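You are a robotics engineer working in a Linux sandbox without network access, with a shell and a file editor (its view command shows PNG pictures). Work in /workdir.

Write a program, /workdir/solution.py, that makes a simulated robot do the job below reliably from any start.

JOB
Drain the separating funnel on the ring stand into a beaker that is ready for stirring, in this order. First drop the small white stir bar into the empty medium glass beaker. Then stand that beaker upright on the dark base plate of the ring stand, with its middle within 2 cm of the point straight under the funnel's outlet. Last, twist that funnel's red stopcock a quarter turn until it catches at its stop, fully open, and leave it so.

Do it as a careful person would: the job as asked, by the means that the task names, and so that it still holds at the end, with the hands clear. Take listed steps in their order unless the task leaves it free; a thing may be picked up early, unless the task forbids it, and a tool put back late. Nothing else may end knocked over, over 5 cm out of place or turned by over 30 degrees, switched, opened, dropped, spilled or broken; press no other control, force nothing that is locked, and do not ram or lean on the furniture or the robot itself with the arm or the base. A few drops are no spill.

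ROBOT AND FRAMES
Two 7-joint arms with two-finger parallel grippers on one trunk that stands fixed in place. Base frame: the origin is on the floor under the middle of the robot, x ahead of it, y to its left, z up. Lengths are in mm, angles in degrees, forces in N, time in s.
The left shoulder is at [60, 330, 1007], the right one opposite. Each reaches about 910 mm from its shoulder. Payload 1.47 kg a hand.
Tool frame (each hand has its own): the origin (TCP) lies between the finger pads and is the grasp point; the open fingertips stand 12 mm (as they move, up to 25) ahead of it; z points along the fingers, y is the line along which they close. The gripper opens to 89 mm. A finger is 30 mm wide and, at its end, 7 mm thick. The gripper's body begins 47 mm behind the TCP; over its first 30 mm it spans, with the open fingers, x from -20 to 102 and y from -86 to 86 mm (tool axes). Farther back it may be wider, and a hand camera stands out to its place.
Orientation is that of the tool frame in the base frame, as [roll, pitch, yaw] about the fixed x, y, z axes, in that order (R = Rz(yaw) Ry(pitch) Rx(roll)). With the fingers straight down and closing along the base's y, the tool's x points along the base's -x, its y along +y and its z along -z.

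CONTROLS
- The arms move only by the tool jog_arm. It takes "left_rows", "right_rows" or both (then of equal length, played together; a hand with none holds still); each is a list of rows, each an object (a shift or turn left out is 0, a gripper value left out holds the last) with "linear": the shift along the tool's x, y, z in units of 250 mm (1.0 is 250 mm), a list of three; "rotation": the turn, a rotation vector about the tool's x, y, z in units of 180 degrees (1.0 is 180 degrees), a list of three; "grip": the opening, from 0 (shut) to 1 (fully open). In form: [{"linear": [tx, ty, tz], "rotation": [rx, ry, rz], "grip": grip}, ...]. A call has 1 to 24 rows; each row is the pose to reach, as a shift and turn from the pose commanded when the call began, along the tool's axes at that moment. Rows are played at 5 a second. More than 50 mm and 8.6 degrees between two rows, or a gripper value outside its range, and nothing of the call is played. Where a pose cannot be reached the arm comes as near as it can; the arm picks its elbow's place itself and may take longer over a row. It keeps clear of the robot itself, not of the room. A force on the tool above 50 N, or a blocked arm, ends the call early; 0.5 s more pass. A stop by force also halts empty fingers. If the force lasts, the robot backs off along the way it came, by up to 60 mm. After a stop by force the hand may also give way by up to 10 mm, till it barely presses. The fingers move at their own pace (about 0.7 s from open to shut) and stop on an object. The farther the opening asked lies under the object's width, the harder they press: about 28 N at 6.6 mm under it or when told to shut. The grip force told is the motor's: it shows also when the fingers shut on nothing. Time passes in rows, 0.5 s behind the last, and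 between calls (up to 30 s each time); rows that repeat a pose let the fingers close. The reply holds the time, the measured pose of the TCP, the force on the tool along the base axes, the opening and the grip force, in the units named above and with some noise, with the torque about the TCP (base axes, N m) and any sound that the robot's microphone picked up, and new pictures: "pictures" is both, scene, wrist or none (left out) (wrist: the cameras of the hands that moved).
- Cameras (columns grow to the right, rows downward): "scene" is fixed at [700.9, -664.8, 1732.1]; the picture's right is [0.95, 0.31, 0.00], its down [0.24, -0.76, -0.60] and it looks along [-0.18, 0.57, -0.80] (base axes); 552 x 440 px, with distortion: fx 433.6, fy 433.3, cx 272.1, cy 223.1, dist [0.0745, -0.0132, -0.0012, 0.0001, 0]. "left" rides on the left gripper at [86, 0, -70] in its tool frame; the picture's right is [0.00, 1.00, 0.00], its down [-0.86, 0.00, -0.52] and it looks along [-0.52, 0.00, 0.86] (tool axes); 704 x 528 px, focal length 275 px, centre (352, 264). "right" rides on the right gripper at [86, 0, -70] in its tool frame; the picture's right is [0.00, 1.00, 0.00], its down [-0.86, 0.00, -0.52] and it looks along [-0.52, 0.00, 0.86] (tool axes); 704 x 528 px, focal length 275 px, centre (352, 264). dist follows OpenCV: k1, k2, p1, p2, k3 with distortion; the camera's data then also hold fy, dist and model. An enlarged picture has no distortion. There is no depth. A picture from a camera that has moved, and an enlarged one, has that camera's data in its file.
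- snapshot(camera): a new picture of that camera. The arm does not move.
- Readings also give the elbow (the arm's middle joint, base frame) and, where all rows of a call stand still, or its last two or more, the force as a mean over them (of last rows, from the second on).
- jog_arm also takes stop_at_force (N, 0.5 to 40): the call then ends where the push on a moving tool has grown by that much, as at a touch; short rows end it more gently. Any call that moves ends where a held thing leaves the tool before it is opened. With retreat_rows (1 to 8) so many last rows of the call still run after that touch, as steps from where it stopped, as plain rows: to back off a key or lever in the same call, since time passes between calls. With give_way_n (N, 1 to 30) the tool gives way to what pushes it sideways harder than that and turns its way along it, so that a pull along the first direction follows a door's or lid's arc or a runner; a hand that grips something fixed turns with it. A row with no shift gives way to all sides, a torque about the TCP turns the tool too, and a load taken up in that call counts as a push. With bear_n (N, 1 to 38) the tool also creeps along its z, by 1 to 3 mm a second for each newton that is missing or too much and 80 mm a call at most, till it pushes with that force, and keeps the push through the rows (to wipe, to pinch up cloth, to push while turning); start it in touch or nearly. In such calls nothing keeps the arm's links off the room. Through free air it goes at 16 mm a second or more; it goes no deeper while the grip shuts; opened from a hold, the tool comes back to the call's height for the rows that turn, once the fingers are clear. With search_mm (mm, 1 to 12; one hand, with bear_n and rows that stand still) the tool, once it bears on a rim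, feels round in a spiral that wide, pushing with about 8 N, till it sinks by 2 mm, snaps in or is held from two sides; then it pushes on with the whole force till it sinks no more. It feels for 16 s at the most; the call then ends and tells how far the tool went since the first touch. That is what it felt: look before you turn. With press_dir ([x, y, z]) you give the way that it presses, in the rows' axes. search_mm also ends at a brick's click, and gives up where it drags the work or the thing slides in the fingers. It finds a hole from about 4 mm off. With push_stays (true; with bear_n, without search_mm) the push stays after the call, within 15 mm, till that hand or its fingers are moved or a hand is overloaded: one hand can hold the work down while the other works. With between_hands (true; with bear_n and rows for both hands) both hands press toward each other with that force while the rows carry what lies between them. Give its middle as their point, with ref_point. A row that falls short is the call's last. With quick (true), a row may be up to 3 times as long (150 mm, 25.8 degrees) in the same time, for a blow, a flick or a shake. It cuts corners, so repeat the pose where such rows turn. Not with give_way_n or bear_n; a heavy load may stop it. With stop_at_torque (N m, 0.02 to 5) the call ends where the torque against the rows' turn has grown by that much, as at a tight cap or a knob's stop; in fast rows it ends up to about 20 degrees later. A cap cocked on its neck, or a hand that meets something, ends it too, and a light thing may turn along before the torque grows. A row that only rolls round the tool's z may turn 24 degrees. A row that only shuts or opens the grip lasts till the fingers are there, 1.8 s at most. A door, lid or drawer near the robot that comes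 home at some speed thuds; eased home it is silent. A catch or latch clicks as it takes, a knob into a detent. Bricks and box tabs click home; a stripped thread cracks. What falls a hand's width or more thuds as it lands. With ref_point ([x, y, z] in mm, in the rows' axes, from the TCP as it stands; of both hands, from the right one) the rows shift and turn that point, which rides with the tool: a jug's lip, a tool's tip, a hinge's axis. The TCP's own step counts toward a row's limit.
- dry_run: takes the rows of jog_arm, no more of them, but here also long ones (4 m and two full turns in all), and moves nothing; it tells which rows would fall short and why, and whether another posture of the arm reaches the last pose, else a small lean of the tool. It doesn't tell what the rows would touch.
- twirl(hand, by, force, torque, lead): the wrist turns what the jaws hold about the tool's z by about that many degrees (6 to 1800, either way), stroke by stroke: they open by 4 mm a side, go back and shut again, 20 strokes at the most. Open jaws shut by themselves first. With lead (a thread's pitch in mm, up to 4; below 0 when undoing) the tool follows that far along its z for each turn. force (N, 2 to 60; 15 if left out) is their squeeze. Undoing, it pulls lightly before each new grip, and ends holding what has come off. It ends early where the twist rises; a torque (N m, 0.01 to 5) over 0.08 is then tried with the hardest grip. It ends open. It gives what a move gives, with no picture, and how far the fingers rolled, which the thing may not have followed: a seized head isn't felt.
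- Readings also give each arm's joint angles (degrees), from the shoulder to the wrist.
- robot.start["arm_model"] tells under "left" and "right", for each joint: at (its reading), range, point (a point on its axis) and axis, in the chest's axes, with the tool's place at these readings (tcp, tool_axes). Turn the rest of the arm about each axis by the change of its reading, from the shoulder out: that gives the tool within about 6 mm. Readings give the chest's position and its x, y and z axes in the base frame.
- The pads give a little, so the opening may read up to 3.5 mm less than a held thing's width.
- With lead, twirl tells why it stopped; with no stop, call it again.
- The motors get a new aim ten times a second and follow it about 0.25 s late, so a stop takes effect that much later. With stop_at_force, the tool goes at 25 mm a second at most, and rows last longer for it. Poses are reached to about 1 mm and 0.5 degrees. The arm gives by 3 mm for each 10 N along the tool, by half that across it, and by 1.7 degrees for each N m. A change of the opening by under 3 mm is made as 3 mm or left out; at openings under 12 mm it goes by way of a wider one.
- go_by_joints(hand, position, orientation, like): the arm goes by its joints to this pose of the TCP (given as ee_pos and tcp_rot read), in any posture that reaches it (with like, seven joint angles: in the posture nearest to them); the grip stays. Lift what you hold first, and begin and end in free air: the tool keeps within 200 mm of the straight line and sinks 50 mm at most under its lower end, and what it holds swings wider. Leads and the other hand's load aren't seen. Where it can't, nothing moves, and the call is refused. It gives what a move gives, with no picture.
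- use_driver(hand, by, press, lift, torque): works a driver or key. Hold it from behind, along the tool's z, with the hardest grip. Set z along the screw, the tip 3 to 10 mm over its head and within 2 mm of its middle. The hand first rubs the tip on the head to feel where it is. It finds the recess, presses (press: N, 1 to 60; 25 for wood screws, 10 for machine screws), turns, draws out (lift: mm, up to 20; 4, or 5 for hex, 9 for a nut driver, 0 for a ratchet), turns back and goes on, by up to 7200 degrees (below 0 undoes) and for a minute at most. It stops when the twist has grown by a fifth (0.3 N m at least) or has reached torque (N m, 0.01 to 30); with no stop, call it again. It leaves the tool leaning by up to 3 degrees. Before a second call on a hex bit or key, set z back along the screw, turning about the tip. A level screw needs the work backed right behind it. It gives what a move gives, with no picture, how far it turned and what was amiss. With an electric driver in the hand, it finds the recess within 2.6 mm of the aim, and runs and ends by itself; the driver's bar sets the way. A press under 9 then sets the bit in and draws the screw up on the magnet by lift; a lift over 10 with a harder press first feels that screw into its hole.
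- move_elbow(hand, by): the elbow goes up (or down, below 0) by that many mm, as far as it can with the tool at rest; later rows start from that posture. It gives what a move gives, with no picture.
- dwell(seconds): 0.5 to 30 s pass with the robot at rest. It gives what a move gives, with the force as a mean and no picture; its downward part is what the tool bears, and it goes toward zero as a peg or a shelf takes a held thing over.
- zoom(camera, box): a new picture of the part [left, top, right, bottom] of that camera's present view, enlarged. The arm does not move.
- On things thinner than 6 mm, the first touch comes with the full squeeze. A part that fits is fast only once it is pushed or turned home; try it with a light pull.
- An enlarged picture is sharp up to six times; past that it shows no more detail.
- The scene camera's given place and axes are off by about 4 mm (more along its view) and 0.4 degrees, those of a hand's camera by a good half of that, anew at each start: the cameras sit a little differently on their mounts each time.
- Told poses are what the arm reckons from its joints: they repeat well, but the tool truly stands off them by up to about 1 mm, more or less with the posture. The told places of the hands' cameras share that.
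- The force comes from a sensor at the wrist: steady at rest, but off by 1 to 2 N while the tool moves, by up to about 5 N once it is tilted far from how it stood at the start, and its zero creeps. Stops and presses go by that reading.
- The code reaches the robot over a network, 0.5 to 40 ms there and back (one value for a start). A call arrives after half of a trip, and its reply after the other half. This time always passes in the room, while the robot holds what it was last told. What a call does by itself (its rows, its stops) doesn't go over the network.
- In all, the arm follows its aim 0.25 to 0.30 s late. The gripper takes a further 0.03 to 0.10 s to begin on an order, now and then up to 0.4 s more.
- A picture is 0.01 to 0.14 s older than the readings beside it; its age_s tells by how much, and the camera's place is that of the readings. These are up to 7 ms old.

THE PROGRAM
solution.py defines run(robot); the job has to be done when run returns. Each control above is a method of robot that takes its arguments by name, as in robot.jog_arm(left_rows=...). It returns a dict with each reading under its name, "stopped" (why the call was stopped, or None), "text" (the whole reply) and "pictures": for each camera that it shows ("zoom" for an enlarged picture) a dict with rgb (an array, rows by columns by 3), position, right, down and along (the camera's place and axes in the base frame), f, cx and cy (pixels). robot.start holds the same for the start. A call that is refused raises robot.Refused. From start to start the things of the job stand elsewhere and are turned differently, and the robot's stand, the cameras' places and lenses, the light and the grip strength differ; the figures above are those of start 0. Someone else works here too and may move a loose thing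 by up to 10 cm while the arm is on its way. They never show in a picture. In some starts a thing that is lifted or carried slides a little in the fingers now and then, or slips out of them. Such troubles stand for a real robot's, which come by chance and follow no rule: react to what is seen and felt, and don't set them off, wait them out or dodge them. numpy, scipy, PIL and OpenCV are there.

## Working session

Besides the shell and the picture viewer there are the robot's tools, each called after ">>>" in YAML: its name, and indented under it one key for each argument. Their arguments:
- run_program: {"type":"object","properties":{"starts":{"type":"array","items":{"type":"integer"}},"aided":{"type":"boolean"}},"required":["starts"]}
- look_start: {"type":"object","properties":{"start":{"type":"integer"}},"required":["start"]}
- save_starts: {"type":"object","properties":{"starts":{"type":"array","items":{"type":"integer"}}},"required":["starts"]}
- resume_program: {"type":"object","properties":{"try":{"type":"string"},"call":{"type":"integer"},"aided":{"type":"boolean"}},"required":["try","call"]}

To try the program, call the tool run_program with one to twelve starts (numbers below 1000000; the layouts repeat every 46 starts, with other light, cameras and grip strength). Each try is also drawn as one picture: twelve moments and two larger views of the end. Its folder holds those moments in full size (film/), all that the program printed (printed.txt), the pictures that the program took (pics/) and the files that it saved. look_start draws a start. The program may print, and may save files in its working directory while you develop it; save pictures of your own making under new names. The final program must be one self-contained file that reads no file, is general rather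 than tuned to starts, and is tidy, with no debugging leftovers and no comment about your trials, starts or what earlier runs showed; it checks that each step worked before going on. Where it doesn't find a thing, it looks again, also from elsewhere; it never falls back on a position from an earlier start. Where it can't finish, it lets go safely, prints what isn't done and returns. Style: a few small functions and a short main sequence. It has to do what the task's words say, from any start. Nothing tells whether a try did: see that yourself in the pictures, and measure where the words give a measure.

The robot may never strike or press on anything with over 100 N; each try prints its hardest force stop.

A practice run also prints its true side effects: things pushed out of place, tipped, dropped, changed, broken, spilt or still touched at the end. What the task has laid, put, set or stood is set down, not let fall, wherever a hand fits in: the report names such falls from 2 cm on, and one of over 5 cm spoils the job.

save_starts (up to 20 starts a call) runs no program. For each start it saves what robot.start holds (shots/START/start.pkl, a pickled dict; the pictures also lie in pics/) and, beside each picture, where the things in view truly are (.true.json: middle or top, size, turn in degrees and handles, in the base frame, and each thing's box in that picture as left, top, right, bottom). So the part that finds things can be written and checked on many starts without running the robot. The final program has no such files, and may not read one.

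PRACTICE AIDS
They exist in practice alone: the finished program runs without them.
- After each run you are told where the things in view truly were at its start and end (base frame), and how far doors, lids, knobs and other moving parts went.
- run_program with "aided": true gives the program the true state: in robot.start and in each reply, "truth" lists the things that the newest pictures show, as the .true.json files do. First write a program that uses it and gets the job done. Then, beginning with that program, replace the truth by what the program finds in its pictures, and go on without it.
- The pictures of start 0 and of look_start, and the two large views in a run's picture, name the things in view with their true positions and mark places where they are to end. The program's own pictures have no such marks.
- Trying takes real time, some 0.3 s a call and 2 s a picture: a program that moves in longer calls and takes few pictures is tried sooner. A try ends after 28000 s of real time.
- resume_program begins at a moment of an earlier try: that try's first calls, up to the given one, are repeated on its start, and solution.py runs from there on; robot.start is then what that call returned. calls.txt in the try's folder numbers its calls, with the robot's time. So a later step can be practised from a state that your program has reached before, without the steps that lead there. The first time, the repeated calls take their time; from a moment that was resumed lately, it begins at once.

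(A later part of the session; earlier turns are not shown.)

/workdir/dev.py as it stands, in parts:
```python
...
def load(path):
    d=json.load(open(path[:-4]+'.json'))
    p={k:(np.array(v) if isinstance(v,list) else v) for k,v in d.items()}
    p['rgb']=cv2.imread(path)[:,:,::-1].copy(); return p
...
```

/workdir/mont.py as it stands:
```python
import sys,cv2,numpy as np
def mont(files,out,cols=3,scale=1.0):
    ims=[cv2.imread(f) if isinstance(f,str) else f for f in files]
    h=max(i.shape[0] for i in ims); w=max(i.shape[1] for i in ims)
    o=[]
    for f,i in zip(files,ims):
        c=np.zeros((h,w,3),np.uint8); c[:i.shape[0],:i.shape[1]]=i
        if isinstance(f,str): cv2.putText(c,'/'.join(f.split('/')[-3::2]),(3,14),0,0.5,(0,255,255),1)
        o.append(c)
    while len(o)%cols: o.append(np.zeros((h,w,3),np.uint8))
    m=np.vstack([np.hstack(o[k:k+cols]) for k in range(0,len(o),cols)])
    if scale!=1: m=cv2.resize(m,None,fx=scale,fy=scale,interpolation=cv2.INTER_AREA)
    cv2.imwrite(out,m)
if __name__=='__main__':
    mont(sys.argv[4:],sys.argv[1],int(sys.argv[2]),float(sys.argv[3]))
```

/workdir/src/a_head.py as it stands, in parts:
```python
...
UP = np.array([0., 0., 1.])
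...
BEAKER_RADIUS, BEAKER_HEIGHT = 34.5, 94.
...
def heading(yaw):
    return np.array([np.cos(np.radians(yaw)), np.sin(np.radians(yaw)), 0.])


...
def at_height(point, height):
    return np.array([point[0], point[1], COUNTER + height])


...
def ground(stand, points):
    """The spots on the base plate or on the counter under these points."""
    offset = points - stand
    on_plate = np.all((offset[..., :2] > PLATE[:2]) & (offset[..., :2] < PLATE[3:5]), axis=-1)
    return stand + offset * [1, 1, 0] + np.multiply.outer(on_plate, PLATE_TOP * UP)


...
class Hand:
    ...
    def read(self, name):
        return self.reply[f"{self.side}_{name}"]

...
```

>>> run_program:
  starts: [11,8,36,40]
  aided: true

```text
start 11: the program ran to its end; ended at 229 s after 195 calls; force stops 0; side effects: none; picture: runs/010_start11/film.png
truly, at the start (base frame, mm): magnetic stir bar middle [896.0, 183.0, 904.0], turned -130.0 degrees; medium glass beaker middle [756.0, -136.0, 947.0], turned 73.0 degrees; ring stand base top [790.0, 20.0, 912.0], turned -90.0 degrees; ring stand stopcock middle [784.0, 20.0, 1084.0], turned to 0.0 degrees (shut 0.0, open 90.0)
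truly, at the end (base frame, mm): magnetic stir bar middle [795.0, 7.0, 920.0], turned 8.0 degrees; medium glass beaker middle [793.0, 20.0, 959.0], turned 80.0 degrees; ring stand base top [790.0, 20.0, 912.0], turned -90.0 degrees; ring stand stopcock middle [784.0, 20.0, 1085.0], turned to 90.0 degrees (shut 0.0, open 90.0); separating funnel middle [790.0, 20.0, 1163.0], turned 0.0 degrees; ring stand middle [820.0, 20.0, 1150.0], turned -90.0 degrees; glass cloth middle [802.0, 348.0, 901.0], its own corners [[671.0, 465.0, 903.0], [683.0, 226.0, 901.0], [925.0, 236.0, 902.0], [913.0, 475.0, 901.0]], 100% lying open; dispenser head middle [840.0, -280.0, 1022.0], turned -90.0 degrees; dispenser piston middle [880.0, -280.0, 1166.0], slid to -0.0 (shut 0.0, open 30.0); dye bottle middle [880.0, -280.0, 992.0], turned -90.0 degrees
truly, parts that move: ring stand stopcock turns from 0 (shut) to 90 (open) degrees: 0 at the start, 0 to 90 on the way, 90 at the end; dispenser piston slides from 0 (shut) to 30 (open) mm: -0 at the start, -0 to -0 on the way, -0 at the end
] T=[0.02, -0.04, 0.03] w=65.5 27.6  
  t=186.4 r n=9 p=[782.5, 18.8, 998.5] q=[36, 41, -14, 76, -43, 16, -119] F=[-1.0, -0.2, -1.2] T=[0.04, -0.07, 0.06] w=65.5 27.9  
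  t=189.5 r n=24 p=[783.0, 19.4, 989.0] q=[37, 42, -15, 77, -44, 14, -117] F=[-0.6, -0.1, 0.6] T=[0.05, -0.1, 0.05] w=65.5 28.0 stopped in row 13 (right hand): the force on the tool changed by as much as was asked; the commanded pose now lies on the row's line, as far along as  
  t=190.7 r n=1 p=[782.7, 19.2, 988.6] q=[37, 42, -15, 77, -44, 14, -117] F=[-0.8, -0.1, 0.0] T=[0.03, -0.05, 0.04] w=88.8 0.1  
  t=192.4 r n=6 p=[725.4, 13.6, 1028.1] q=[43, 29, -18, 91, -50, 15, -111] F=[-1.0, -0.3, 0.0] T=[0.05, -0.06, 0.06] w=88.8 0.1  
  t=193.6 r n=3 p=[688.0, 9.8, 1088.7] q=[44, 18, -15, 96, -49, 22, -116] F=[-0.9, -0.2, 0.0] T=[0.03, -0.05, 0.06] w=88.8 0.0  
   true medium glass b [793.0, 20.0, 959.0] 80.0 0
   true magnetic stir  [795.0, 7.0, 920.0] 9.0 23
   true medium glass b [793.0, 20.0, 959.0] 80.0 0
  t=198.7 r n=11 p=[696.9, -41.4, 1140.3] q=[3, 12, 24, 101, 45, 13, -146] F=[-1.1, 0.1, 0.2] T=[-0.01, -0.06, -0.06] w=21.6 0.1  
  t=203.0 r n=13 p=[660.0, 20.3, 1083.9] q=[100, 79, -96, 114, -15, -15, -87] F=[-1.2, -0.5, -0.2] T=[0.02, 0.01, 0.15] w=21.6 0.1  
  t=207.3 r n=13 p=[659.9, 19.3, 1084.2] q=[100, 75, -85, 113, 27, -16, -40] F=[-1.3, -0.7, 0.1] T=[0.02, 0.06, 0.17] w=21.6 0.0  
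   true medium glass b [793.0, 20.0, 959.0] 80.0 0
  t=210.7 r n=3 p=[725.2, 20.1, 1083.7] q=[87, 76, -83, 100, 25, -14, -39] F=[-1.4, -0.6, -0.1] T=[0.02, 0.03, 0.16] w=21.6 0.1  
  t=214.2 r n=9 p=[747.1, 20.4, 1084.7] q=[82, 77, -83, 94, 24, -13, -38] F=[-1.1, -0.5, -0.4] T=[0.02, -0.01, 0.15] w=21.6 0.1  
  t=215.4 r n=1 p=[746.3, 20.7, 1084.1] q=[82, 77, -83, 94, 24, -13, -38] F=[-3.7, -1.0, -0.1] T=[0.12, 0.09, 0.2] w=6.0 27.7  
  t=220.0 r n=20 p=[746.5, 20.5, 1084.9] q=[81, 77, -77, 87, 62, -12, 4] F=[-4.7, -1.2, -0.1] T=[0.01, 0.03, 0.12] w=6.0 27.9  
  t=223.0 r n=24 p=[746.7, 20.5, 1085.1] q=[81, 78, -78, 85, 67, -11, 10] F=[-1.5, -0.5, 0.0] T=[-0.05, -0.04, 0.16] w=6.0 28.3 stopped in row 13 (right hand): the torque grew by the amount asked; the commanded pose is now the measured one 
  t=224.0 r n=1 p=[746.8, 20.5, 1085.0] q=[81, 78, -78, 85, 67, -11, 10] F=[-1.4, -0.4, -0.2] T=[0.02, 0.02, 0.13] w=22.1 0.0  
  t=226.8 r n=11 p=[656.4, 20.1, 1084.4] q=[97, 69, -75, 105, 67, -20, 5] F=[-1.4, -0.6, -0.3] T=[0.02, 0.01, 0.16] w=22.1 0.0  
   true medium glass b [793.0, 20.0, 959.0] 80.0 0

start 8: the program ran to its end; ended at 229 s after 195 calls; force stops 0; side effects: none; picture: runs/010_start8/film.png
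truly, at the start (base frame, mm): magnetic stir bar middle [651.0, 365.0, 904.0], turned -76.0 degrees; medium glass beaker middle [680.0, -184.0, 947.0], turned -126.0 degrees; ring stand base top [790.0, 20.0, 912.0], turned -90.0 degrees; ring stand stopcock middle [784.0, 20.0, 1084.0], turned to 0.0 degrees (shut 0.0, open 90.0); separating funnel middle [790.0, 20.0, 1161.0], turned 0.0 degrees
truly, at the end (base frame, mm): magnetic stir bar middle [789.0, 23.0, 920.0], turned 130.0 degrees; medium glass beaker middle [789.0, 21.0, 959.0], turned -113.0 degrees; ring stand base top [790.0, 20.0, 912.0], turned -90.0 degrees; ring stand stopcock middle [784.0, 20.0, 1085.0], turned to 90.0 degrees (shut 0.0, open 90.0); separating funnel middle [790.0, 20.0, 1163.0], turned 0.0 degrees; ring stand middle [820.0, 20.0, 1150.0], turned -90.0 degrees; glass cloth middle [802.0, 348.0, 901.0], its own corners [[671.0, 465.0, 903.0], [683.0, 226.0, 901.0], [925.0, 236.0, 902.0], [913.0, 475.0, 901.0]], 100% lying open; dispenser head middle [839.0, -280.0, 1022.0], turned -90.0 degrees; dispenser piston middle [880.0, -280.0, 1166.0], slid to -0.0 (shut 0.0, open 30.0); dye bottle middle [880.0, -280.0, 992.0], turned -90.0 degrees
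truly, parts that move: ring stand stopcock turns from 0 (shut) to 90 (open) degrees: 0 at the start, 0 to 90 on the way, 90 at the end; dispenser piston slides from 0 (shut) to 30 (open) mm: -0 at the start, -0 to -0 on the way, -0 at the end
03, 0.02, -0.04] w=67.6 27.2  
  t=186.6 r n=9 p=[783.2, 19.7, 997.2] q=[34, 41, -11, 76, -47, 16, -117] F=[-0.2, 0.2, -1.0] T=[-0.02, 0.0, -0.03] w=67.6 27.1  
  t=189.6 r n=24 p=[783.5, 19.5, 986.5] q=[34, 42, -12, 76, -48, 15, -115] F=[0.3, 0.4, 0.9] T=[-0.01, -0.04, -0.01] w=67.6 27.5 stopped in row 13 (right hand): the force on the tool changed by as much as was asked; the commanded pose now lies on the row's line, as far along as  
  t=190.6 r n=1 p=[783.5, 19.5, 986.4] q=[34, 42, -12, 76, -48, 15, -115] F=[0.0, 0.3, 0.3] T=[-0.03, 0.04, -0.03] w=88.8 0.1  
  t=192.4 r n=6 p=[725.4, 13.7, 1026.7] q=[39, 28, -14, 91, -53, 16, -110] F=[0.0, 0.3, -0.1] T=[-0.02, -0.01, -0.03] w=88.8 0.1  
  t=193.6 r n=3 p=[689.6, 10.0, 1085.8] q=[40, 18, -11, 96, -50, 22, -115] F=[0.1, 0.3, -0.1] T=[-0.02, 0.0, -0.03] w=88.8 0.1  
   true medium glass b [789.0, 21.0, 959.0] -113.0 0
   true magnetic stir  [790.0, 23.0, 920.0] 130.0 113
   true medium glass b [789.0, 21.0, 959.0] -113.0 0
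  t=198.6 r n=11 p=[696.3, -41.2, 1139.2] q=[-2, 13, 29, 101, 44, 12, -145] F=[-0.2, 0.6, 0.2] T=[-0.06, 0.0, -0.06] w=21.6 0.2  
  t=202.9 r n=13 p=[659.7, 19.9, 1084.2] q=[100, 80, -98, 114, -23, -15, -79] F=[0.0, 0.4, 0.5] T=[0.0, 0.07, -0.06] w=21.6 0.1  
  t=207.2 r n=13 p=[660.1, 20.0, 1083.8] q=[100, 76, -87, 114, 19, -15, -32] F=[-0.3, 0.5, 0.3] T=[-0.01, 0.04, -0.07] w=21.6 0.0  
   true medium glass b [789.0, 21.0, 959.0] -113.0 0
  t=210.6 r n=3 p=[725.1, 20.2, 1083.3] q=[87, 76, -85, 100, 18, -14, -31] F=[-0.1, 0.8, 0.2] T=[-0.01, 0.02, -0.1] w=21.6 0.0  
  t=214.1 r n=9 p=[747.7, 20.6, 1083.9] q=[82, 78, -85, 95, 18, -13, -30] F=[-0.6, 0.3, 0.1] T=[-0.01, 0.02, -0.04] w=21.6 0.0  
  t=215.3 r n=1 p=[746.5, 20.2, 1082.9] q=[83, 78, -85, 95, 18, -12, -30] F=[-3.4, -0.7, 0.0] T=[0.0, 0.06, -0.07] w=6.0 27.0  
  t=219.9 r n=20 p=[747.0, 19.6, 1084.7] q=[81, 78, -79, 88, 56, -11, 11] F=[-2.4, -1.4, 0.3] T=[-0.01, 0.01, -0.1] w=6.0 26.7  
  t=222.9 r n=24 p=[747.2, 19.4, 1084.9] q=[81, 78, -78, 87, 61, -12, 16] F=[0.1, -0.2, 0.6] T=[-0.09, 0.06, -0.11] w=6.0 26.8 stopped in row 13 (right hand): the torque grew by the amount asked; the commanded pose is now the measured one 
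  t=223.9 r n=1 p=[747.2, 19.5, 1084.8] q=[81, 78, -78, 87, 61, -12, 16] F=[-0.4, 0.7, 0.1] T=[-0.01, 0.02, -0.1] w=22.0 0.1  
  t=226.7 r n=11 p=[657.4, 19.8, 1084.8] q=[98, 71, -77, 106, 63, -18, 12] F=[-0.2, 0.3, 0.1] T=[-0.01, 0.02, -0.04] w=22.0 0.0  
   true medium glass b [789.0, 21.0, 959.0] -113.0 0

start 36: the program ran to its end; ended at 219 s after 183 calls; force stops 0; side effects: none; picture: runs/010_start36/film.png
truly, at the start (base frame, mm): magnetic stir bar middle [656.0, -7.0, 904.0], turned 38.0 degrees; medium glass beaker middle [739.0, -144.0, 947.0], turned 24.0 degrees; ring stand base top [790.0, 20.0, 912.0], turned -90.0 degrees; ring stand stopcock middle [784.0, 20.0, 1084.0], turned to 0.0 degrees (shut 0.0, open 90.0); separating funnel middle [790.0, 20.0, 1161.0], turned 0.0 degrees
truly, at the end (base frame, mm): magnetic stir bar middle [795.0, 27.0, 920.0], turned 149.0 degrees; medium glass beaker middle [791.0, 21.0, 959.0], turned 35.0 degrees; ring stand base top [790.0, 20.0, 912.0], turned -90.0 degrees; ring stand stopcock middle [784.0, 20.0, 1085.0], turned to 90.0 degrees (shut 0.0, open 90.0); separating funnel middle [790.0, 20.0, 1163.0], turned 0.0 degrees; ring stand middle [820.0, 20.0, 1150.0], turned -90.0 degrees; glass cloth middle [802.0, 348.0, 901.0], its own corners [[671.0, 465.0, 903.0], [683.0, 226.0, 901.0], [925.0, 236.0, 902.0], [913.0, 475.0, 901.0]], 100% lying open; dispenser head middle [839.0, -280.0, 1022.0], turned -90.0 degrees; dispenser piston middle [880.0, -280.0, 1166.0], slid to -0.0 (shut 0.0, open 30.0); dye bottle middle [880.0, -280.0, 992.0], turned -90.0 degrees
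truly, parts that move: ring stand stopcock turns from 0 (shut) to 90 (open) degrees: 0 at the start, 0 to 90 on the way, 90 at the end; dispenser piston slides from 0 (shut) to 30 (open) mm: -0 at the start, -0 to -0 on the way, -0 at the end
=176.8 r n=9 p=[783.0, 20.0, 997.2] q=[171, -61, -111, 73, -108, 52, -107] F=[-0.2, 0.5, -0.4] T=[-0.11, 0.04, -0.05] w=68.1 28.0  
  t=180.3 r n=24 p=[783.2, 19.3, 983.6] q=[170, -62, -111, 74, -110, 51, -106] F=[0.2, 0.2, 1.1] T=[-0.01, 0.04, 0.0] w=68.1 27.7 stopped in row 15 (right hand): the force on the tool changed by as much as was asked; the commanded pose now lies on the row's line, as far along as  
  t=181.5 r n=1 p=[783.2, 19.4, 983.7] q=[171, -62, -112, 74, -110, 52, -105] F=[-0.3, -0.1, 0.7] T=[-0.06, 0.04, 0.01] w=88.8 0.1  
  t=183.2 r n=6 p=[726.0, 14.0, 1023.5] q=[162, -52, -106, 88, -106, 55, -100] F=[-0.2, 0.2, 0.4] T=[-0.08, 0.0, -0.04] w=88.8 0.1  
  t=184.4 r n=3 p=[688.0, 10.3, 1083.9] q=[157, -45, -99, 93, -99, 58, -103] F=[-0.4, -0.1, 0.7] T=[-0.06, 0.04, 0.0] w=88.8 0.1  
   true medium glass b [791.0, 21.0, 959.0] 35.0 0
   true magnetic stir  [795.0, 27.0, 920.0] 149.0 113
   true medium glass b [791.0, 21.0, 959.0] 35.0 0
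  t=189.5 r n=11 p=[697.4, -42.0, 1139.1] q=[136, -63, -83, 97, -85, 36, -63] F=[-0.1, -0.1, 0.7] T=[-0.1, 0.05, 0.05] w=22.5 0.0  
  t=193.7 r n=13 p=[659.8, 20.3, 1084.1] q=[165, -34, -113, 111, -137, 71, -58] F=[0.0, -0.1, 0.6] T=[-0.09, 0.08, 0.03] w=22.5 0.1  
  t=198.0 r n=13 p=[659.9, 20.3, 1084.2] q=[157, -52, -97, 113, -149, 82, 19] F=[-0.1, -0.6, 0.2] T=[-0.08, 0.02, 0.11] w=22.5 0.1  
   true medium glass b [791.0, 21.0, 959.0] 35.0 0
  t=201.4 r n=3 p=[725.1, 20.0, 1083.7] q=[162, -58, -102, 99, -153, 74, 16] F=[0.0, -0.1, 0.5] T=[-0.09, 0.07, 0.02] w=22.5 0.0  
  t=204.8 r n=9 p=[747.7, 20.6, 1084.3] q=[164, -59, -104, 94, -154, 71, 15] F=[-0.3, -0.2, 0.9] T=[-0.08, 0.11, 0.05] w=22.5 0.1  
  t=206.0 r n=1 p=[746.1, 21.5, 1083.5] q=[164, -59, -104, 94, -154, 71, 15] F=[-3.3, -0.8, 0.9] T=[-0.1, 0.09, 0.02] w=6.0 27.3  
  t=210.6 r n=20 p=[746.4, 19.9, 1086.3] q=[161, -72, -93, 95, -164, 75, 85] F=[-4.1, -0.7, 2.4] T=[-0.09, -0.03, 0.07] w=6.0 27.1  
  t=213.6 r n=24 p=[746.6, 19.6, 1086.5] q=[161, -71, -94, 95, -163, 75, 96] F=[-0.6, 0.8, 1.4] T=[-0.21, 0.03, 0.08] w=6.0 27.2 stopped in row 13 (right hand): the torque grew by the amount asked; the commanded pose is now the measured one 
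  t=214.5 r n=1 p=[746.7, 19.5, 1086.5] q=[161, -71, -94, 95, -163, 75, 96] F=[-0.1, -0.2, 0.6] T=[-0.08, 0.07, 0.04] w=21.9 0.0  
  t=217.3 r n=11 p=[656.9, 19.4, 1086.3] q=[155, -68, -89, 115, -160, 88, 98] F=[-0.3, -0.2, 0.8] T=[-0.08, 0.1, 0.03] w=21.9 0.0  
   true medium glass b [791.0, 21.0, 959.0] 35.0 0

start 40: the program ran to its end; ended at 312 s after 263 calls; force stops 0; side effects: none; picture: runs/010_start40/film.png
truly, at the start (base frame, mm): magnetic stir bar middle [602.0, 98.0, 904.0], turned -63.0 degrees; medium glass beaker middle [668.0, -240.0, 947.0], turned 125.0 degrees; ring stand base top [740.0, -30.0, 912.0], turned -90.0 degrees; ring stand stopcock middle [734.0, -30.0, 1084.0], turned to 0.0 degrees (shut 0.0, open 90.0)
truly, at the end (base frame, mm): magnetic stir bar middle [746.0, -32.0, 920.0], turned -35.0 degrees; medium glass beaker middle [743.0, -29.0, 959.0], turned 138.0 degrees; ring stand base top [740.0, -30.0, 912.0], turned -90.0 degrees; ring stand stopcock middle [734.0, -30.0, 1085.0], turned to 90.0 degrees (shut 0.0, open 90.0); separating funnel middle [740.0, -30.0, 1163.0], turned 0.0 degrees; ring stand middle [770.0, -30.0, 1150.0], turned -90.0 degrees; glass cloth middle [752.0, 298.0, 901.0], its own corners [[621.0, 415.0, 903.0], [633.0, 176.0, 901.0], [875.0, 186.0, 902.0], [863.0, 425.0, 901.0]], 100% lying open; dispenser head middle [789.0, -330.0, 1022.0], turned -90.0 degrees; dispenser piston middle [830.0, -330.0, 1166.0], slid to -0.0 (shut 0.0, open 30.0); dye bottle middle [830.0, -330.0, 992.0], turned -90.0 degrees
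truly, parts that move: ring stand stopcock turns from 0 (shut) to 90 (open) degrees: 0 at the start, 0 to 90 on the way, 90 at the end; dispenser piston slides from 0 (shut) to 30 (open) mm: -0 at the start, -0 to -0 on the way, -0 at the end

  t=268.8 r n=9 p=[732.9, -30.5, 997.5] q=[19, 28, 6, 93, -75, 20, -96] F=[-0.3, 0.1, -1.2] T=[0.0, -0.02, 0.0] w=65.5 27.9  
  t=271.7 r n=24 p=[733.6, -30.0, 987.4] q=[20, 29, 5, 93, -78, 19, -93] F=[0.0, 0.2, 0.5] T=[0.02, -0.07, 0.03] w=65.5 27.5 stopped in row 12 (right hand): the force on the tool changed by as much as was asked; the commanded pose now lies on the row's line, as far along as  
  t=272.7 r n=1 p=[733.6, -30.0, 987.3] q=[20, 29, 5, 93, -78, 19, -93] F=[-0.3, 0.1, 0.0] T=[0.0, -0.01, 0.02] w=88.9 0.1  
  t=274.5 r n=6 p=[675.6, -33.1, 1027.1] q=[20, 16, 7, 105, -75, 21, -94] F=[-0.1, 0.1, -0.2] T=[0.0, -0.02, 0.0] w=88.9 0.0  
  t=275.7 r n=3 p=[638.7, -36.9, 1087.4] q=[20, 6, 10, 110, -63, 24, -104] F=[-0.2, 0.4, -0.1] T=[-0.03, -0.01, -0.03] w=88.9 0.1  
   true medium glass b [743.0, -29.0, 959.0] 138.0 0
   true magnetic stir  [746.0, -32.0, 920.0] -35.0 157
   true medium glass b [743.0, -29.0, 959.0] 138.0 0
  t=280.8 r n=11 p=[647.6, -91.5, 1139.0] q=[8, 0, 14, 113, 62, 18, -159] F=[-0.8, -0.3, -0.1] T=[0.05, -0.05, -0.01] w=22.2 0.0  
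  t=286.1 r n=13 p=[609.7, -30.5, 1084.0] q=[-71, -73, 89, 131, 10, -23, -116] F=[-0.5, 0.3, -0.3] T=[0.03, -0.01, -0.02] w=22.2 0.0  
  t=290.4 r n=13 p=[610.0, -29.7, 1084.3] q=[-75, -58, 104, 125, 49, -30, -72] F=[-0.6, 0.3, -0.2] T=[0.02, 0.01, -0.03] w=22.2 0.1  
   true medium glass b [743.0, -29.0, 959.0] 138.0 0
  t=293.9 r n=3 p=[675.0, -30.1, 1083.7] q=[-88, -61, 108, 114, 43, -28, -68] F=[-0.8, 0.4, 0.0] T=[0.02, 0.03, -0.02] w=22.2 0.0  
  t=297.4 r n=9 p=[697.8, -29.2, 1084.1] q=[-92, -62, 108, 109, 42, -27, -67] F=[-0.7, 0.5, -0.1] T=[0.01, 0.02, -0.05] w=22.2 0.1  
  t=298.4 r n=1 p=[696.2, -28.9, 1085.0] q=[-92, -62, 108, 109, 42, -27, -67] F=[-3.2, 0.5, 0.9] T=[0.02, -0.01, -0.13] w=5.9 26.9  
  t=303.0 r n=20 p=[696.7, -30.1, 1086.6] q=[-106, -46, 134, 102, 55, -41, -19] F=[-3.5, -0.7, 3.1] T=[0.0, -0.09, -0.01] w=5.9 27.5  
  t=306.0 r n=24 p=[696.9, -30.3, 1086.8] q=[-108, -45, 137, 102, 55, -42, -12] F=[-0.7, 0.6, 0.6] T=[-0.11, 0.05, -0.01] w=5.9 27.4 stopped in row 13 (right hand): the torque grew by the amount asked; the commanded pose is now the measured one 
  t=306.9 r n=1 p=[696.9, -30.3, 1086.7] q=[-108, -45, 137, 102, 55, -42, -12] F=[-0.7, 0.4, 0.0] T=[0.03, 0.03, -0.03] w=21.8 0.0  
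  t=309.9 r n=11 p=[606.7, -29.9, 1086.3] q=[-97, -34, 138, 118, 58, -52, -15] F=[-0.7, 0.4, -0.3] T=[0.02, 0.0, -0.02] w=21.8 0.1  
   true medium glass b [743.0, -29.0, 959.0] 138.0 0
```

```bash
cd /workdir && for s in 11 8 36 40; do echo == $s; grep -v "^  t=" runs/010_start$s/printed.txt | grep -v "medium glass" | uniq | cut -c1-110; grep -E "^  t=.* [lr] .*(stopped|short|sound|hear)" runs/010_start$s/printed.txt | sed -E 's/q=\[[^]]*\]//; s/T=\[[^]]*\]//; s/stopped in row//; s/the force on the tool changed.*/touch/; s/the torque grew.*/torque/' | cut -c1-150;  done
```

```text
== 11
   true magnetic stir  [896.0, 183.0, 904.0] -130.0 0
meeting [-108. -130.    0.] 21 False
bar grasp [106. 163.   0.] -130 cost 77.6 yaw -40 tilt 50 42 False
   true magnetic stir  [896.0, 183.0, 904.0] -130.0 0
bar grasp [106. 163.   0.] -130 cost 74.5 yaw -40 tilt 50 42 False
   true magnetic stir  [674.0, 162.0, 904.0] -100.0 23
meeting [-108. -129.    0.] 21 True
bar grasp [-116.  142.    0.] -100 cost 10.3 yaw 80 tilt 0 21 True
   true magnetic stir  [674.0, 162.0, 904.0] -100.0 23
bar grasp [-116.  142.    0.] -100 cost 4.8 yaw 80 tilt 0 21 True
   true magnetic stir  [683.0, -121.0, 908.0] 4.0 23
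   true magnetic stir  [795.0, 7.0, 920.0] 9.0 23
  t=67.0 r n=24 p=[674.3, -108.0, 970.3]  F=[-0.5, -0.1, 0.0]  w=65.5 28.1  23 (right hand): touch
  t=90.6 l n=12 p=[887.8, 189.2, 927.4]  F=[-0.1, 0.0, 1.2]  w=41.5 0.0  12 (left hand): touch
  t=104.9 l n=22 p=[682.3, 160.2, 929.6]  F=[0.3, 0.0, 0.8]  w=30.0 27.6  18 (left hand): touch
  t=138.4 l n=12 p=[673.7, 160.7, 925.3]  F=[-0.1, -0.3, 0.6]  w=22.1 0.1  11 (left hand): touch
  t=160.2 l n=14 p=[675.9, -104.3, 996.2]  F=[-0.1, 0.1, 0.3]  w=0.0 22.8  11 (left hand): the held thing left the tool; the commanded pose is now the
  t=189.5 r n=24 p=[783.0, 19.4, 989.0]  F=[-0.6, -0.1, 0.6]  w=65.5 28.0  13 (right hand): touch
  t=223.0 r n=24 p=[746.7, 20.5, 1085.1]  F=[-1.5, -0.5, 0.0]  w=6.0 28.3  13 (right hand): torque
== 8
   true magnetic stir  [651.0, 365.0, 904.0] -76.0 0
meeting [-108. -130.    0.] 21 False
bar grasp [-139.  345.    0.] -76 cost 101.8 yaw 4 tilt 30 42 False
   true magnetic stir  [651.0, 365.0, 904.0] -76.0 0
bar grasp [-139.  345.    0.] -76 cost 101.4 yaw 4 tilt 30 42 False
   true magnetic stir  [678.0, 160.0, 904.0] -92.0 23
meeting [-107. -130.    0.] 24 True
bar grasp [-112.  140.    0.] -92 cost 10.1 yaw -92 tilt 0 21 True
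   true magnetic stir  [678.0, 160.0, 904.0] -92.0 23
bar grasp [-112.  140.    0.] -92 cost 3.9 yaw -92 tilt 0 21 True
   true magnetic stir  [684.0, -107.0, 908.0] 122.0 113
   true magnetic stir  [790.0, 23.0, 920.0] 130.0 113
  t=66.8 r n=24 p=[674.8, -110.8, 971.7]  F=[0.1, 0.6, 0.2]  w=68.0 27.8  23 (right hand): touch
  t=90.3 l n=12 p=[647.4, 365.1, 928.5]  F=[-0.2, -0.3, 0.7]  w=41.6 0.1  11 (left hand): touch
  t=105.2 l n=24 p=[682.5, 159.6, 930.3]  F=[0.0, -0.5, 0.7]  w=30.8 27.9  22 (left hand): touch
  t=138.6 l n=11 p=[677.4, 159.9, 925.3]  F=[0.0, -0.5, 1.0]  w=15.2 0.0  11 (left hand): touch
  t=189.6 r n=24 p=[783.5, 19.5, 986.5]  F=[0.3, 0.4, 0.9]  w=67.6 27.5  13 (right hand): touch
  t=222.9 r n=24 p=[747.2, 19.4, 1084.9]  F=[0.1, -0.2, 0.6]  w=6.0 26.8  13 (right hand): torque
== 36
   true magnetic stir  [656.0, -7.0, 904.0] 38.0 0
meeting [-108. -160.    0.] 27 False
bar grasp [-134.  -27.    0.] 38 cost 100.3 yaw 28 tilt 30 25 False
   true magnetic stir  [656.0, -7.0, 904.0] 38.0 0
bar grasp [-134.  -27.    0.] 38 cost 98.4 yaw 28 tilt 30 25 False
   true magnetic stir  [678.0, 163.0, 904.0] -6.0 23
meeting [-108. -159.    0.] 27 True
bar grasp [-112.  143.    0.] -6 cost 2.2 yaw -6 tilt 0 21 True
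   true magnetic stir  [678.0, 163.0, 904.0] -6.0 23
bar grasp [-112.  143.    0.] -6 cost 0.5 yaw -6 tilt 0 21 True
   true magnetic stir  [687.0, -133.0, 908.0] 140.0 113
   true magnetic stir  [795.0, 27.0, 920.0] 149.0 113
  t=57.5 r n=24 p=[674.7, -139.2, 971.3]  F=[0.0, -0.1, 0.6]  w=68.1 27.7  22 (right hand): touch
  t=80.8 l n=12 p=[653.0, -8.6, 929.1]  F=[1.4, 0.2, 0.3]  w=24.9 0.1  12 (left hand): touch
  t=95.0 l n=24 p=[682.6, 160.2, 934.2]  F=[0.4, 0.3, 0.3]  w=8.7 27.6  21 (left hand): touch
  t=129.2 l n=12 p=[677.9, 163.3, 924.9]  F=[0.1, 0.6, 0.2]  w=21.3 0.8  12 (left hand): touch
  t=180.3 r n=24 p=[783.2, 19.3, 983.6]  F=[0.2, 0.2, 1.1]  w=68.1 27.7  15 (right hand): touch
  t=213.6 r n=24 p=[746.6, 19.6, 1086.5]  F=[-0.6, 0.8, 1.4]  w=6.0 27.2  13 (right hand): torque
== 40
   true magnetic stir  [602.0, 98.0, 904.0] -63.0 0
meeting [-108. -130.    0.] 21 False
bar grasp [-138.  128.    0.] -63 cost 110.3 yaw -3 tilt 0 39 False
   true magnetic stir  [602.0, 98.0, 904.0] -63.0 0
bar grasp [-138.  128.    0.] -63 cost 108.6 yaw -3 tilt 0 39 False
   true magnetic stir  [635.0, 78.0, 904.0] 121.0 23
meeting [-111. -130.    0.] 21 True
bar grasp [-105.  108.    0.] 121 cost 6.0 yaw -59 tilt 0 21 True
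   true magnetic stir  [635.0, 78.0, 904.0] 121.0 23
bar grasp [-105.  108.    0.] 121 cost 1.8 yaw -59 tilt 0 21 True
   true magnetic stir  [638.0, 31.0, 904.0] 60.0 157
meeting [-111. -130.    0.] 21 True
bar grasp [-102.   61.    0.] 60 cost 80.2 yaw -10 tilt 0 41 False
   true magnetic stir  [638.0, 31.0, 904.0] 60.0 157
bar grasp [-102.   61.    0.] 60 cost 78.4 yaw -10 tilt 0 41 False
   true magnetic stir  [635.0, 109.0, 904.0] 60.0 157
meeting [-111. -130.    0.] 21 True
bar grasp [-105.  139.    0.] 60 cost 8.3 yaw 60 tilt 0 21 True
   true magnetic stir  [635.0, 109.0, 904.0] 60.0 157
bar grasp [-105.  139.    0.] 60 cost 4.1 yaw 60 tilt 0 21 True
   true magnetic stir  [632.0, -163.0, 908.0] -41.0 157
   true magnetic stir  [746.0, -32.0, 920.0] -35.0 157
  t=68.0 r n=24 p=[625.1, -160.2, 975.3]  F=[0.3, 0.1, -0.3]  w=65.5 24.2  21 (right hand): touch
  t=90.2 l n=12 p=[609.9, 97.3, 924.5]  F=[-0.2, 0.2, 1.0]  w=38.6 0.3  12 (left hand): touch
  t=95.3 l n=2 p=[631.6, 98.4, 969.9]  F=[0.2, 0.0, 0.0]  w=0.0 22.3  2 (left hand): the held thing left the tool; the commanded pose is now the measu
  t=125.5 l n=12 p=[635.6, 78.0, 925.4]  F=[-0.1, -0.1, 0.8]  w=21.8 0.0  12 (left hand): touch
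  t=137.6 l n=6 p=[631.1, 14.3, 954.6]  F=[-0.2, 0.0, -0.4]  w=0.0 23.1  6 (left hand): the held thing left the tool; the commanded pose is now the me
  t=169.5 l n=12 p=[638.3, 30.6, 924.2]  F=[-0.1, -0.3, 0.4]  w=41.0 0.6  12 (left hand): touch
  t=182.9 l n=24 p=[631.9, 109.6, 927.2]  F=[0.4, -0.2, 0.2]  w=30.8 27.6  24 (left hand): touch
  t=219.3 l n=12 p=[635.6, 109.0, 925.7]  F=[-0.2, -0.2, 0.7]  w=21.4 0.4  12 (left hand): touch
  t=271.7 r n=24 p=[733.6, -30.0, 987.4]  F=[0.0, 0.2, 0.5]  w=65.5 27.5  12 (right hand): touch
  t=306.0 r n=24 p=[696.9, -30.3, 1086.8]  F=[-0.7, 0.6, 0.6]  w=5.9 27.4  13 (right hand): torque
```

```bash
cd /workdir && grep -E "^  t=.* r " runs/010_start36/printed.txt | head -22 | sed -E 's/F=.*//' ; python3 - <<'E'
import pickle
S=pickle.load(open('/workdir/shots/0/start.pkl','rb'))
print(S['arm_model']['right']['range'])
import numpy as np
Q=np.array([pickle.load(open(f'/workdir/shots/{s}/start.pkl','rb'))['right_joint angles'] for s in range(60)]); print(Q.min(0),Q.max(0))
Q=np.array([pickle.load(open(f'/workdir/shots/{s}/start.pkl','rb'))['left_joint angles'] for s in range(60)]); print(Q.min(0),Q.max(0))
E
```

```text
  t=4.0 r n=7 p=[399.9, -200.2, 1229.7] q=[71, -49, -18, 124, -46, 80, -126] 
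  t=14.8 r n=10 p=[697.7, -42.5, 1138.4] q=[143, -25, -113, 104, -13, 8, -102] 
  t=19.0 r n=13 p=[660.0, 20.5, 1084.0] q=[176, -24, -129, 110, -132, 63, -52] 
  t=23.2 r n=13 p=[660.7, 19.9, 1083.6] q=[158, -48, -100, 112, -146, 80, 23] 
  t=25.7 r n=4 p=[559.8, 19.8, 1083.4] q=[152, -40, -89, 128, -137, 89, 28] 
  t=28.8 r n=13 p=[559.1, -159.3, 1121.2] q=[115, -45, -60, 118, -82, 82, -96] 
  t=30.6 r n=6 p=[630.7, -160.4, 1119.5] q=[152, -47, -88, 67, -60, 102, -121] 
  t=33.4 r n=5 p=[629.5, -320.6, 1120.0] q=[127, -49, -79, 76, -58, 100, -133] 
  t=39.3 r n=7 p=[636.5, -135.2, 1070.2] q=[122, -44, -78, 118, -100, 62, -94] 
  t=41.5 r n=3 p=[675.3, -138.9, 1011.8] q=[130, -47, -91, 115, -109, 59, -90] 
  t=46.2 r n=15 p=[732.1, -143.0, 971.1] q=[140, -54, -101, 105, -116, 56, -91] 
  t=47.7 r n=1 p=[731.4, -143.5, 971.0] q=[140, -54, -101, 105, -116, 56, -91] 
  t=49.0 r n=3 p=[731.6, -143.6, 996.9] q=[139, -53, -98, 104, -113, 57, -94] 
  t=50.6 r n=5 p=[674.6, -143.4, 996.9] q=[129, -48, -92, 116, -112, 57, -89] 
  t=51.5 r n=2 p=[675.5, -140.2, 998.0] q=[130, -48, -92, 116, -110, 56, -91] 
  t=52.5 r n=2 p=[674.5, -139.6, 996.4] q=[130, -48, -92, 116, -112, 57, -89] 
  t=57.5 r n=24 p=[674.7, -139.2, 971.3] q=[132, -49, -95, 117, -115, 56, -86] 
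  t=58.5 r n=1 p=[674.6, -139.2, 971.2] q=[132, -49, -95, 117, -115, 56, -86] 
  t=60.2 r n=6 p=[616.2, -136.4, 1010.9] q=[120, -43, -82, 126, -107, 58, -86] 
  t=61.4 r n=3 p=[580.6, -133.9, 1070.9] q=[111, -43, -67, 128, -98, 63, -91] 
  t=63.4 r n=2 p=[560.4, -134.6, 1071.5] q=[108, -44, -62, 132, -97, 64, -90] 
  t=65.2 r n=6 p=[560.0, -309.8, 1120.8] q=[90, -57, -52, 127, -83, 76, -111] 
[[-175.0, 175.0], [-116.0, 118.0], [-175.0, 175.0], [-3.0, 181.0], [-175.0, 175.0], [-95.0, 178.0], [-175.0, 175.0]]
[  38.1  -36.8  -32.3   67.7  -15.9  100.3 -145.6] [  78.    -8.3    4.4  102.6    1.2  126.3 -135.7]
[ -55.5  -28.3  -42.4   69.1  -19.6  100.  -145.7] [ 82.7   6.1  16.5  97.6   3.7 125.3 145.1]
```

```bash
cd /workdir && cat > data.py <<'E'
import pickle,glob,os,cv2,numpy as np,json
def frames(run):
    """(meta with truth, png path) for each picture the program took"""
    seen=pickle.load(open(f'{run}/seen.pkl','rb'))
    files=sorted((f for f in glob.glob(f'{run}/pics/*.png') if not os.path.basename(f).startswith('000_')),key=lambda f:int(os.path.basename(f).split('_')[0]))
    out=[];T={}
    k=0
    for m in seen:
        for t in m['truth'] or []: T[t['name']]=t
        if k>=len(files): break
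        m=dict(m,T=dict(T),file=files[k]); k+=1
        if 'position' in m: out.append(m)
    return out
def view(m):
    v={k:(np.array(x) if isinstance(x,list) and k!='truth' else x) for k,x in m.items()}
    v['rgb']=cv2.imread(m['file'])[:,:,::-1].copy(); return v
def runs(lo=10): return [r for r in sorted(glob.glob('/workdir/runs/*')) if os.path.exists(r+'/seen.pkl') and int(os.path.basename(r)[:3])>=lo]
E
python3 - <<'E'
from data import *
from mont import mont
F=[]
for r in runs():
    fs=frames(r); print(r,len(fs),len(glob.glob(r+'/pics/*.png')))
    h=[m['file'] for m in fs if m['tag']=='handle' and 'zoom' in m['file']]
    F+=[h[0],h[1],h[2],h[-2],h[-1]]
mont(F,'/tmp/m.png',5,.42)
E
```

```text
/workdir/runs/010_start11 62 65
/workdir/runs/010_start36 56 59
/workdir/runs/010_start40 78 81
/workdir/runs/010_start8 62 65
```

View /tmp/m.png

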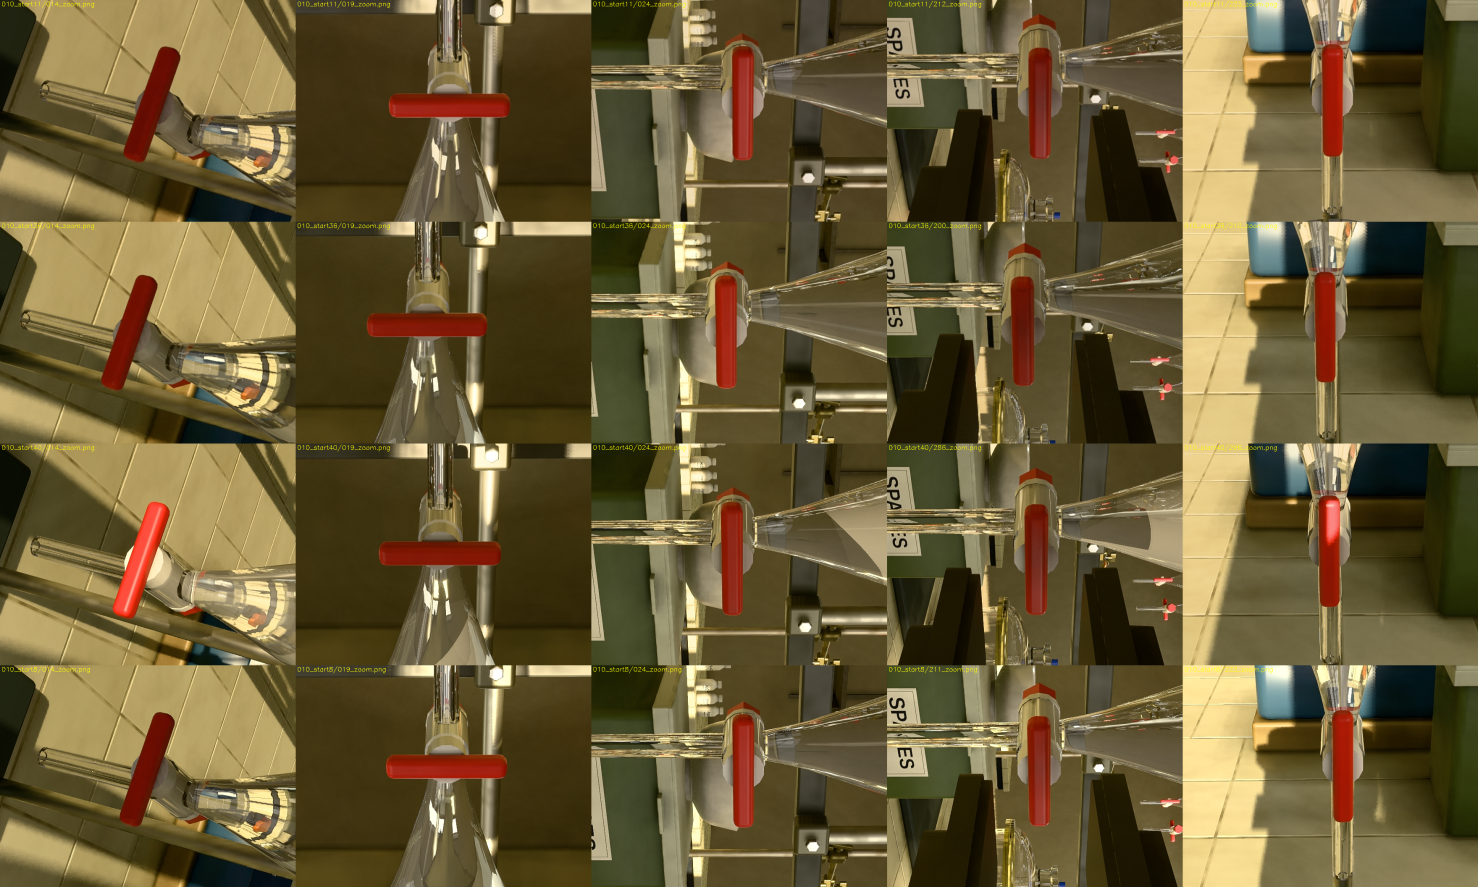

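```bash
cd /workdir && cat > src/b_see.py <<'E'
# ---------------------------------------------------------------- pictures

def project(view, points):
    """Pixels (column, row) of points in the base frame."""
    offset = points - view["position"]
    depth = np.maximum(offset @ view["along"], 1)
    return np.stack([view["cx"] + view["f"] * (offset @ view["right"]) / depth,
                     view["cy"] + view["f"] * (offset @ view["down"]) / depth], axis=-1)


def sample(image, pixels):
    """Values of an image at a 2-D array of pixels; zero outside it."""
    return cv2.remap(image, (pixels - .5).astype(np.float32), None, cv2.INTER_LINEAR)


def grid(middle, across, along, step):
    """Points `step` apart that fill a rectangle with these half sides."""
    steps = [np.linspace(-1, 1, 2 * int(np.linalg.norm(half) / step) + 1) for half in (across, along)]
    return middle + steps[0][:, None, None] * across + steps[1][None, :, None] * along


def edge_field(view, blur):
    """Direction of the edge at each pixel, as a vector at twice its angle, of length 0 to 1."""
    image = cv2.GaussianBlur(np.log(view["rgb"].astype(np.float32) + 15), None, .7 * blur)
    dx, dy = cv2.Sobel(image, -1, 1, 0), cv2.Sobel(image, -1, 0, 1)
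    tensor = np.dstack([(dx * dx - dy * dy).sum(axis=2), (2 * dx * dy).sum(axis=2), (dx * dx + dy * dy).sum(axis=2)])
    tensor = cv2.GaussianBlur(tensor, None, blur)
    return tensor[..., :2] / (tensor[..., 2:] + P['eps'] * np.median(tensor[..., 2]))


def outline_fit(view, field, curves):
    """How well the edges in a picture run along each of these curves, from -1 to 1."""
    pixels = project(view, curves)
    way = np.diff(pixels, axis=1)
    angle = 2 * np.arctan2(way[..., 0], -way[..., 1])
    edges = sample(field, (pixels[:, 1:] + pixels[:, :-1]) / 2)
    return (edges[..., 0] * np.cos(angle) + edges[..., 1] * np.sin(angle)).mean(axis=1)


def beaker_fit(view, feet):
    """How well a picture shows the rim, the bottom and the two sides of a beaker at each of these places."""
    scale = view["f"] / np.linalg.norm(feet.mean(axis=0) - view["position"])
    field = edge_field(view, max(P['blur'] * scale, 1))
    circle = np.array([heading(angle) for angle in range(0, 361, 6)])
    rim, bottom = (outline_fit(view, field, feet[:, None] + radius * circle + height * UP) for radius, height in (P['rim'], P['bottom']))
    toward = (view["position"] - feet) * [1, 1, 0]
    distance = np.maximum(np.linalg.norm(toward, axis=1, keepdims=True), BEAKER_RADIUS)
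    toward, cosine = toward / distance, BEAKER_RADIUS / distance
    sides = [feet + P['side'] * (cosine * toward + sign * np.sqrt(1 - cosine ** 2) * np.cross(UP, toward)) for sign in (1, -1)]
    sides = [outline_fit(view, field, side[:, None] + np.outer(np.linspace(5, 88, 15), UP)) for side in sides]
    return np.array([rim, bottom, (sides[0] + sides[1]) / 2])
E
cat > /tmp/t_geo.py <<'E'
import sys; sys.path.insert(0,'/workdir')
from data import *
exec(open('/workdir/src/a_head.py').read()); exec(open('/workdir/src/b_see.py').read())
P=dict(eps=3,blur=.6,rim=(35,93),bottom=(32,1),side=33.5)
V=[view(m) for r in runs() for m in frames(r) if m['tag'] in('beaker_spot','beaker_survey') and 'zoom' in m['file']][::3]
print(len(V))
def ev(k):
    out=[]
    for v in V:
        c=np.array(v['T']['medium glass beaker']['centre'])-47*UP
        feet=grid(c,np.array([7.,0,0]),np.array([0,7.,0]),1).reshape(-1,3)
        s=beaker_fit(v,feet); t=s.sum(0); out.append(np.r_[s[:,t.argmax()],t.max()])
    return np.mean(out,0).round(3)
for k,vals in (('rim',[(34,93),(35,93),(36,93),(35,92),(35,94),(36,94)]),('bottom',[(30,1),(31,1),(32,1),(33,1),(31,3),(32,3),(33,3),(32,0)]),('side',[32.5,33,33.5,34,34.5])):
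    res=[]
    for x in vals: P[k]=x; e=ev(k); res.append(e[3]); print(k,x,e)
    P[k]=vals[int(np.argmax(res))]
E
time python3 /tmp/t_geo.py
```

```text
22
rim (34, 93) [0.477 0.486 0.764 1.727]
rim (35, 93) [0.522 0.485 0.775 1.782]
rim (36, 93) [0.539 0.482 0.779 1.8  ]
rim (35, 92) [0.52  0.487 0.784 1.791]
rim (35, 94) [0.404 0.498 0.772 1.674]
rim (36, 94) [0.429 0.492 0.778 1.698]
bottom (30, 1) [0.555 0.314 0.772 1.641]
bottom (31, 1) [0.543 0.404 0.773 1.72 ]
bottom (32, 1) [0.539 0.482 0.779 1.8  ]
bottom (33, 1) [0.527 0.518 0.78  1.824]
bottom (31, 3) [0.524 0.385 0.762 1.67 ]
bottom (32, 3) [0.516 0.484 0.753 1.754]
bottom (33, 3) [0.533 0.49  0.764 1.787]
bottom (32, 0) [0.528 0.472 0.786 1.785]
side 32.5 [0.531 0.508 0.772 1.811]
side 33 [0.531 0.504 0.79  1.825]
side 33.5 [0.527 0.518 0.78  1.824]
side 34 [0.528 0.515 0.751 1.794]
side 34.5 [0.538 0.5   0.689 1.727]
real	0m24.023s
user	0m20.800s
sys	0m2.842s
```

```bash
cd /workdir && cat > /tmp/t_bk.py <<'E'
import sys,time; sys.path.insert(0,'/workdir')
from data import *
exec(open('/workdir/src/a_head.py').read()); exec(open('/workdir/src/b_see.py').read())
P=dict(eps=3,blur=.6,rim=(35.6,92.6),bottom=(33,1),side=33.3)
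for a in sys.argv[1:]: exec(a)
rows=[]
for r in runs():
  for m in frames(r):
    if m['tag'] not in('beaker_spot','beaker_survey'): continue
    v=view(m); T=v['T']; c=np.array(T['medium glass beaker']['centre'])-47*UP; stand=at_height(T['ring stand stopcock']['pivot'],0)
    z='zoom' in m['file']
    if m['tag']=='beaker_survey' and not z: feet=grid(stand+[0,-250,0],np.array([130.,0,0]),np.array([0,270.,0]),3)
    else: feet=grid(c,np.array([25 if z else 110.,0,0]),np.array([0,25 if z else 110.,0]),1 if z else 2.5)
    feet=ground(stand,feet.reshape(-1,3)); t0=time.time()
    s=beaker_fit(v,feet); t=s.mean(0); b=t.argmax(); d=np.linalg.norm((feet-c)[:,:2],axis=1)
    rows.append((m['tag'][7:]+('Z' if z else 'W'),t[d<8].max(),t[d>15].max(),*(feet[b]-c)[:2],time.time()-t0,m['file'][14:]))
for k in sorted({r[0] for r in rows}):
    R=[r for r in rows if r[0]==k]; A=np.array([r[1:6] for r in R])
    print(k,len(R),'true min/med',A[:,0].min().round(2),np.median(A[:,0]).round(2),'false med/max',np.median(A[:,1]).round(2),A[:,1].max().round(2),'margin min',(A[:,0]-A[:,1]).min().round(2),'err mean',A[:,2:4].mean(0).round(1),'max',abs(A[:,2:4]).max(0).round(1),'t',A[:,4].mean().round(2), R[int((A[:,0]-A[:,1]).argmin())][-1])
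E
time python3 /tmp/t_bk.py; python3 /tmp/t_bk.py "P['eps']=1"
```

```text
spotW 45 true min/med 0.43 0.55 false med/max 0.3 0.43 margin min 0.05 err mean [-2.4  0.6] max [7.5 5. ] t 0.18 010_start8/pics/061_right.png
spotZ 45 true min/med 0.38 0.61 false med/max 0.28 0.42 margin min 0.06 err mean [-2.  0.] max [7. 5.] t 0.08 010_start8/pics/225_zoom.png
surveyW 20 true min/med 0.44 0.59 false med/max 0.35 0.4 margin min 0.04 err mean [0.2 0.1] max [3.4 5. ] t 0.33 010_start11/pics/030_right.png
surveyZ 20 true min/med 0.65 0.73 false med/max 0.37 0.49 margin min 0.16 err mean [-0.2  0.2] max [3. 5.] t 0.08 010_start11/pics/031_zoom.png
spotW 45 true min/med 0.45 0.6 false med/max 0.34 0.46 margin min 0.06 err mean [-2.5  0.6] max [7.5 5. ] t 0.19 010_start8/pics/061_right.png
spotZ 45 true min/med 0.45 0.67 false med/max 0.31 0.47 margin min 0.1 err mean [-2.  -0.1] max [7. 5.] t 0.09 010_start8/pics/225_zoom.png
surveyW 20 true min/med 0.5 0.63 false med/max 0.38 0.45 margin min 0.06 err mean [0.2 0.2] max [4.9 5. ] t 0.34 010_start11/pics/030_right.png
surveyZ 20 true min/med 0.68 0.74 false med/max 0.4 0.51 margin min 0.17 err mean [-0.   0.2] max [3. 5.] t 0.08 010_start11/pics/031_zoom.png
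real	0m22.891s
user	0m21.637s
sys	0m1.616s
```

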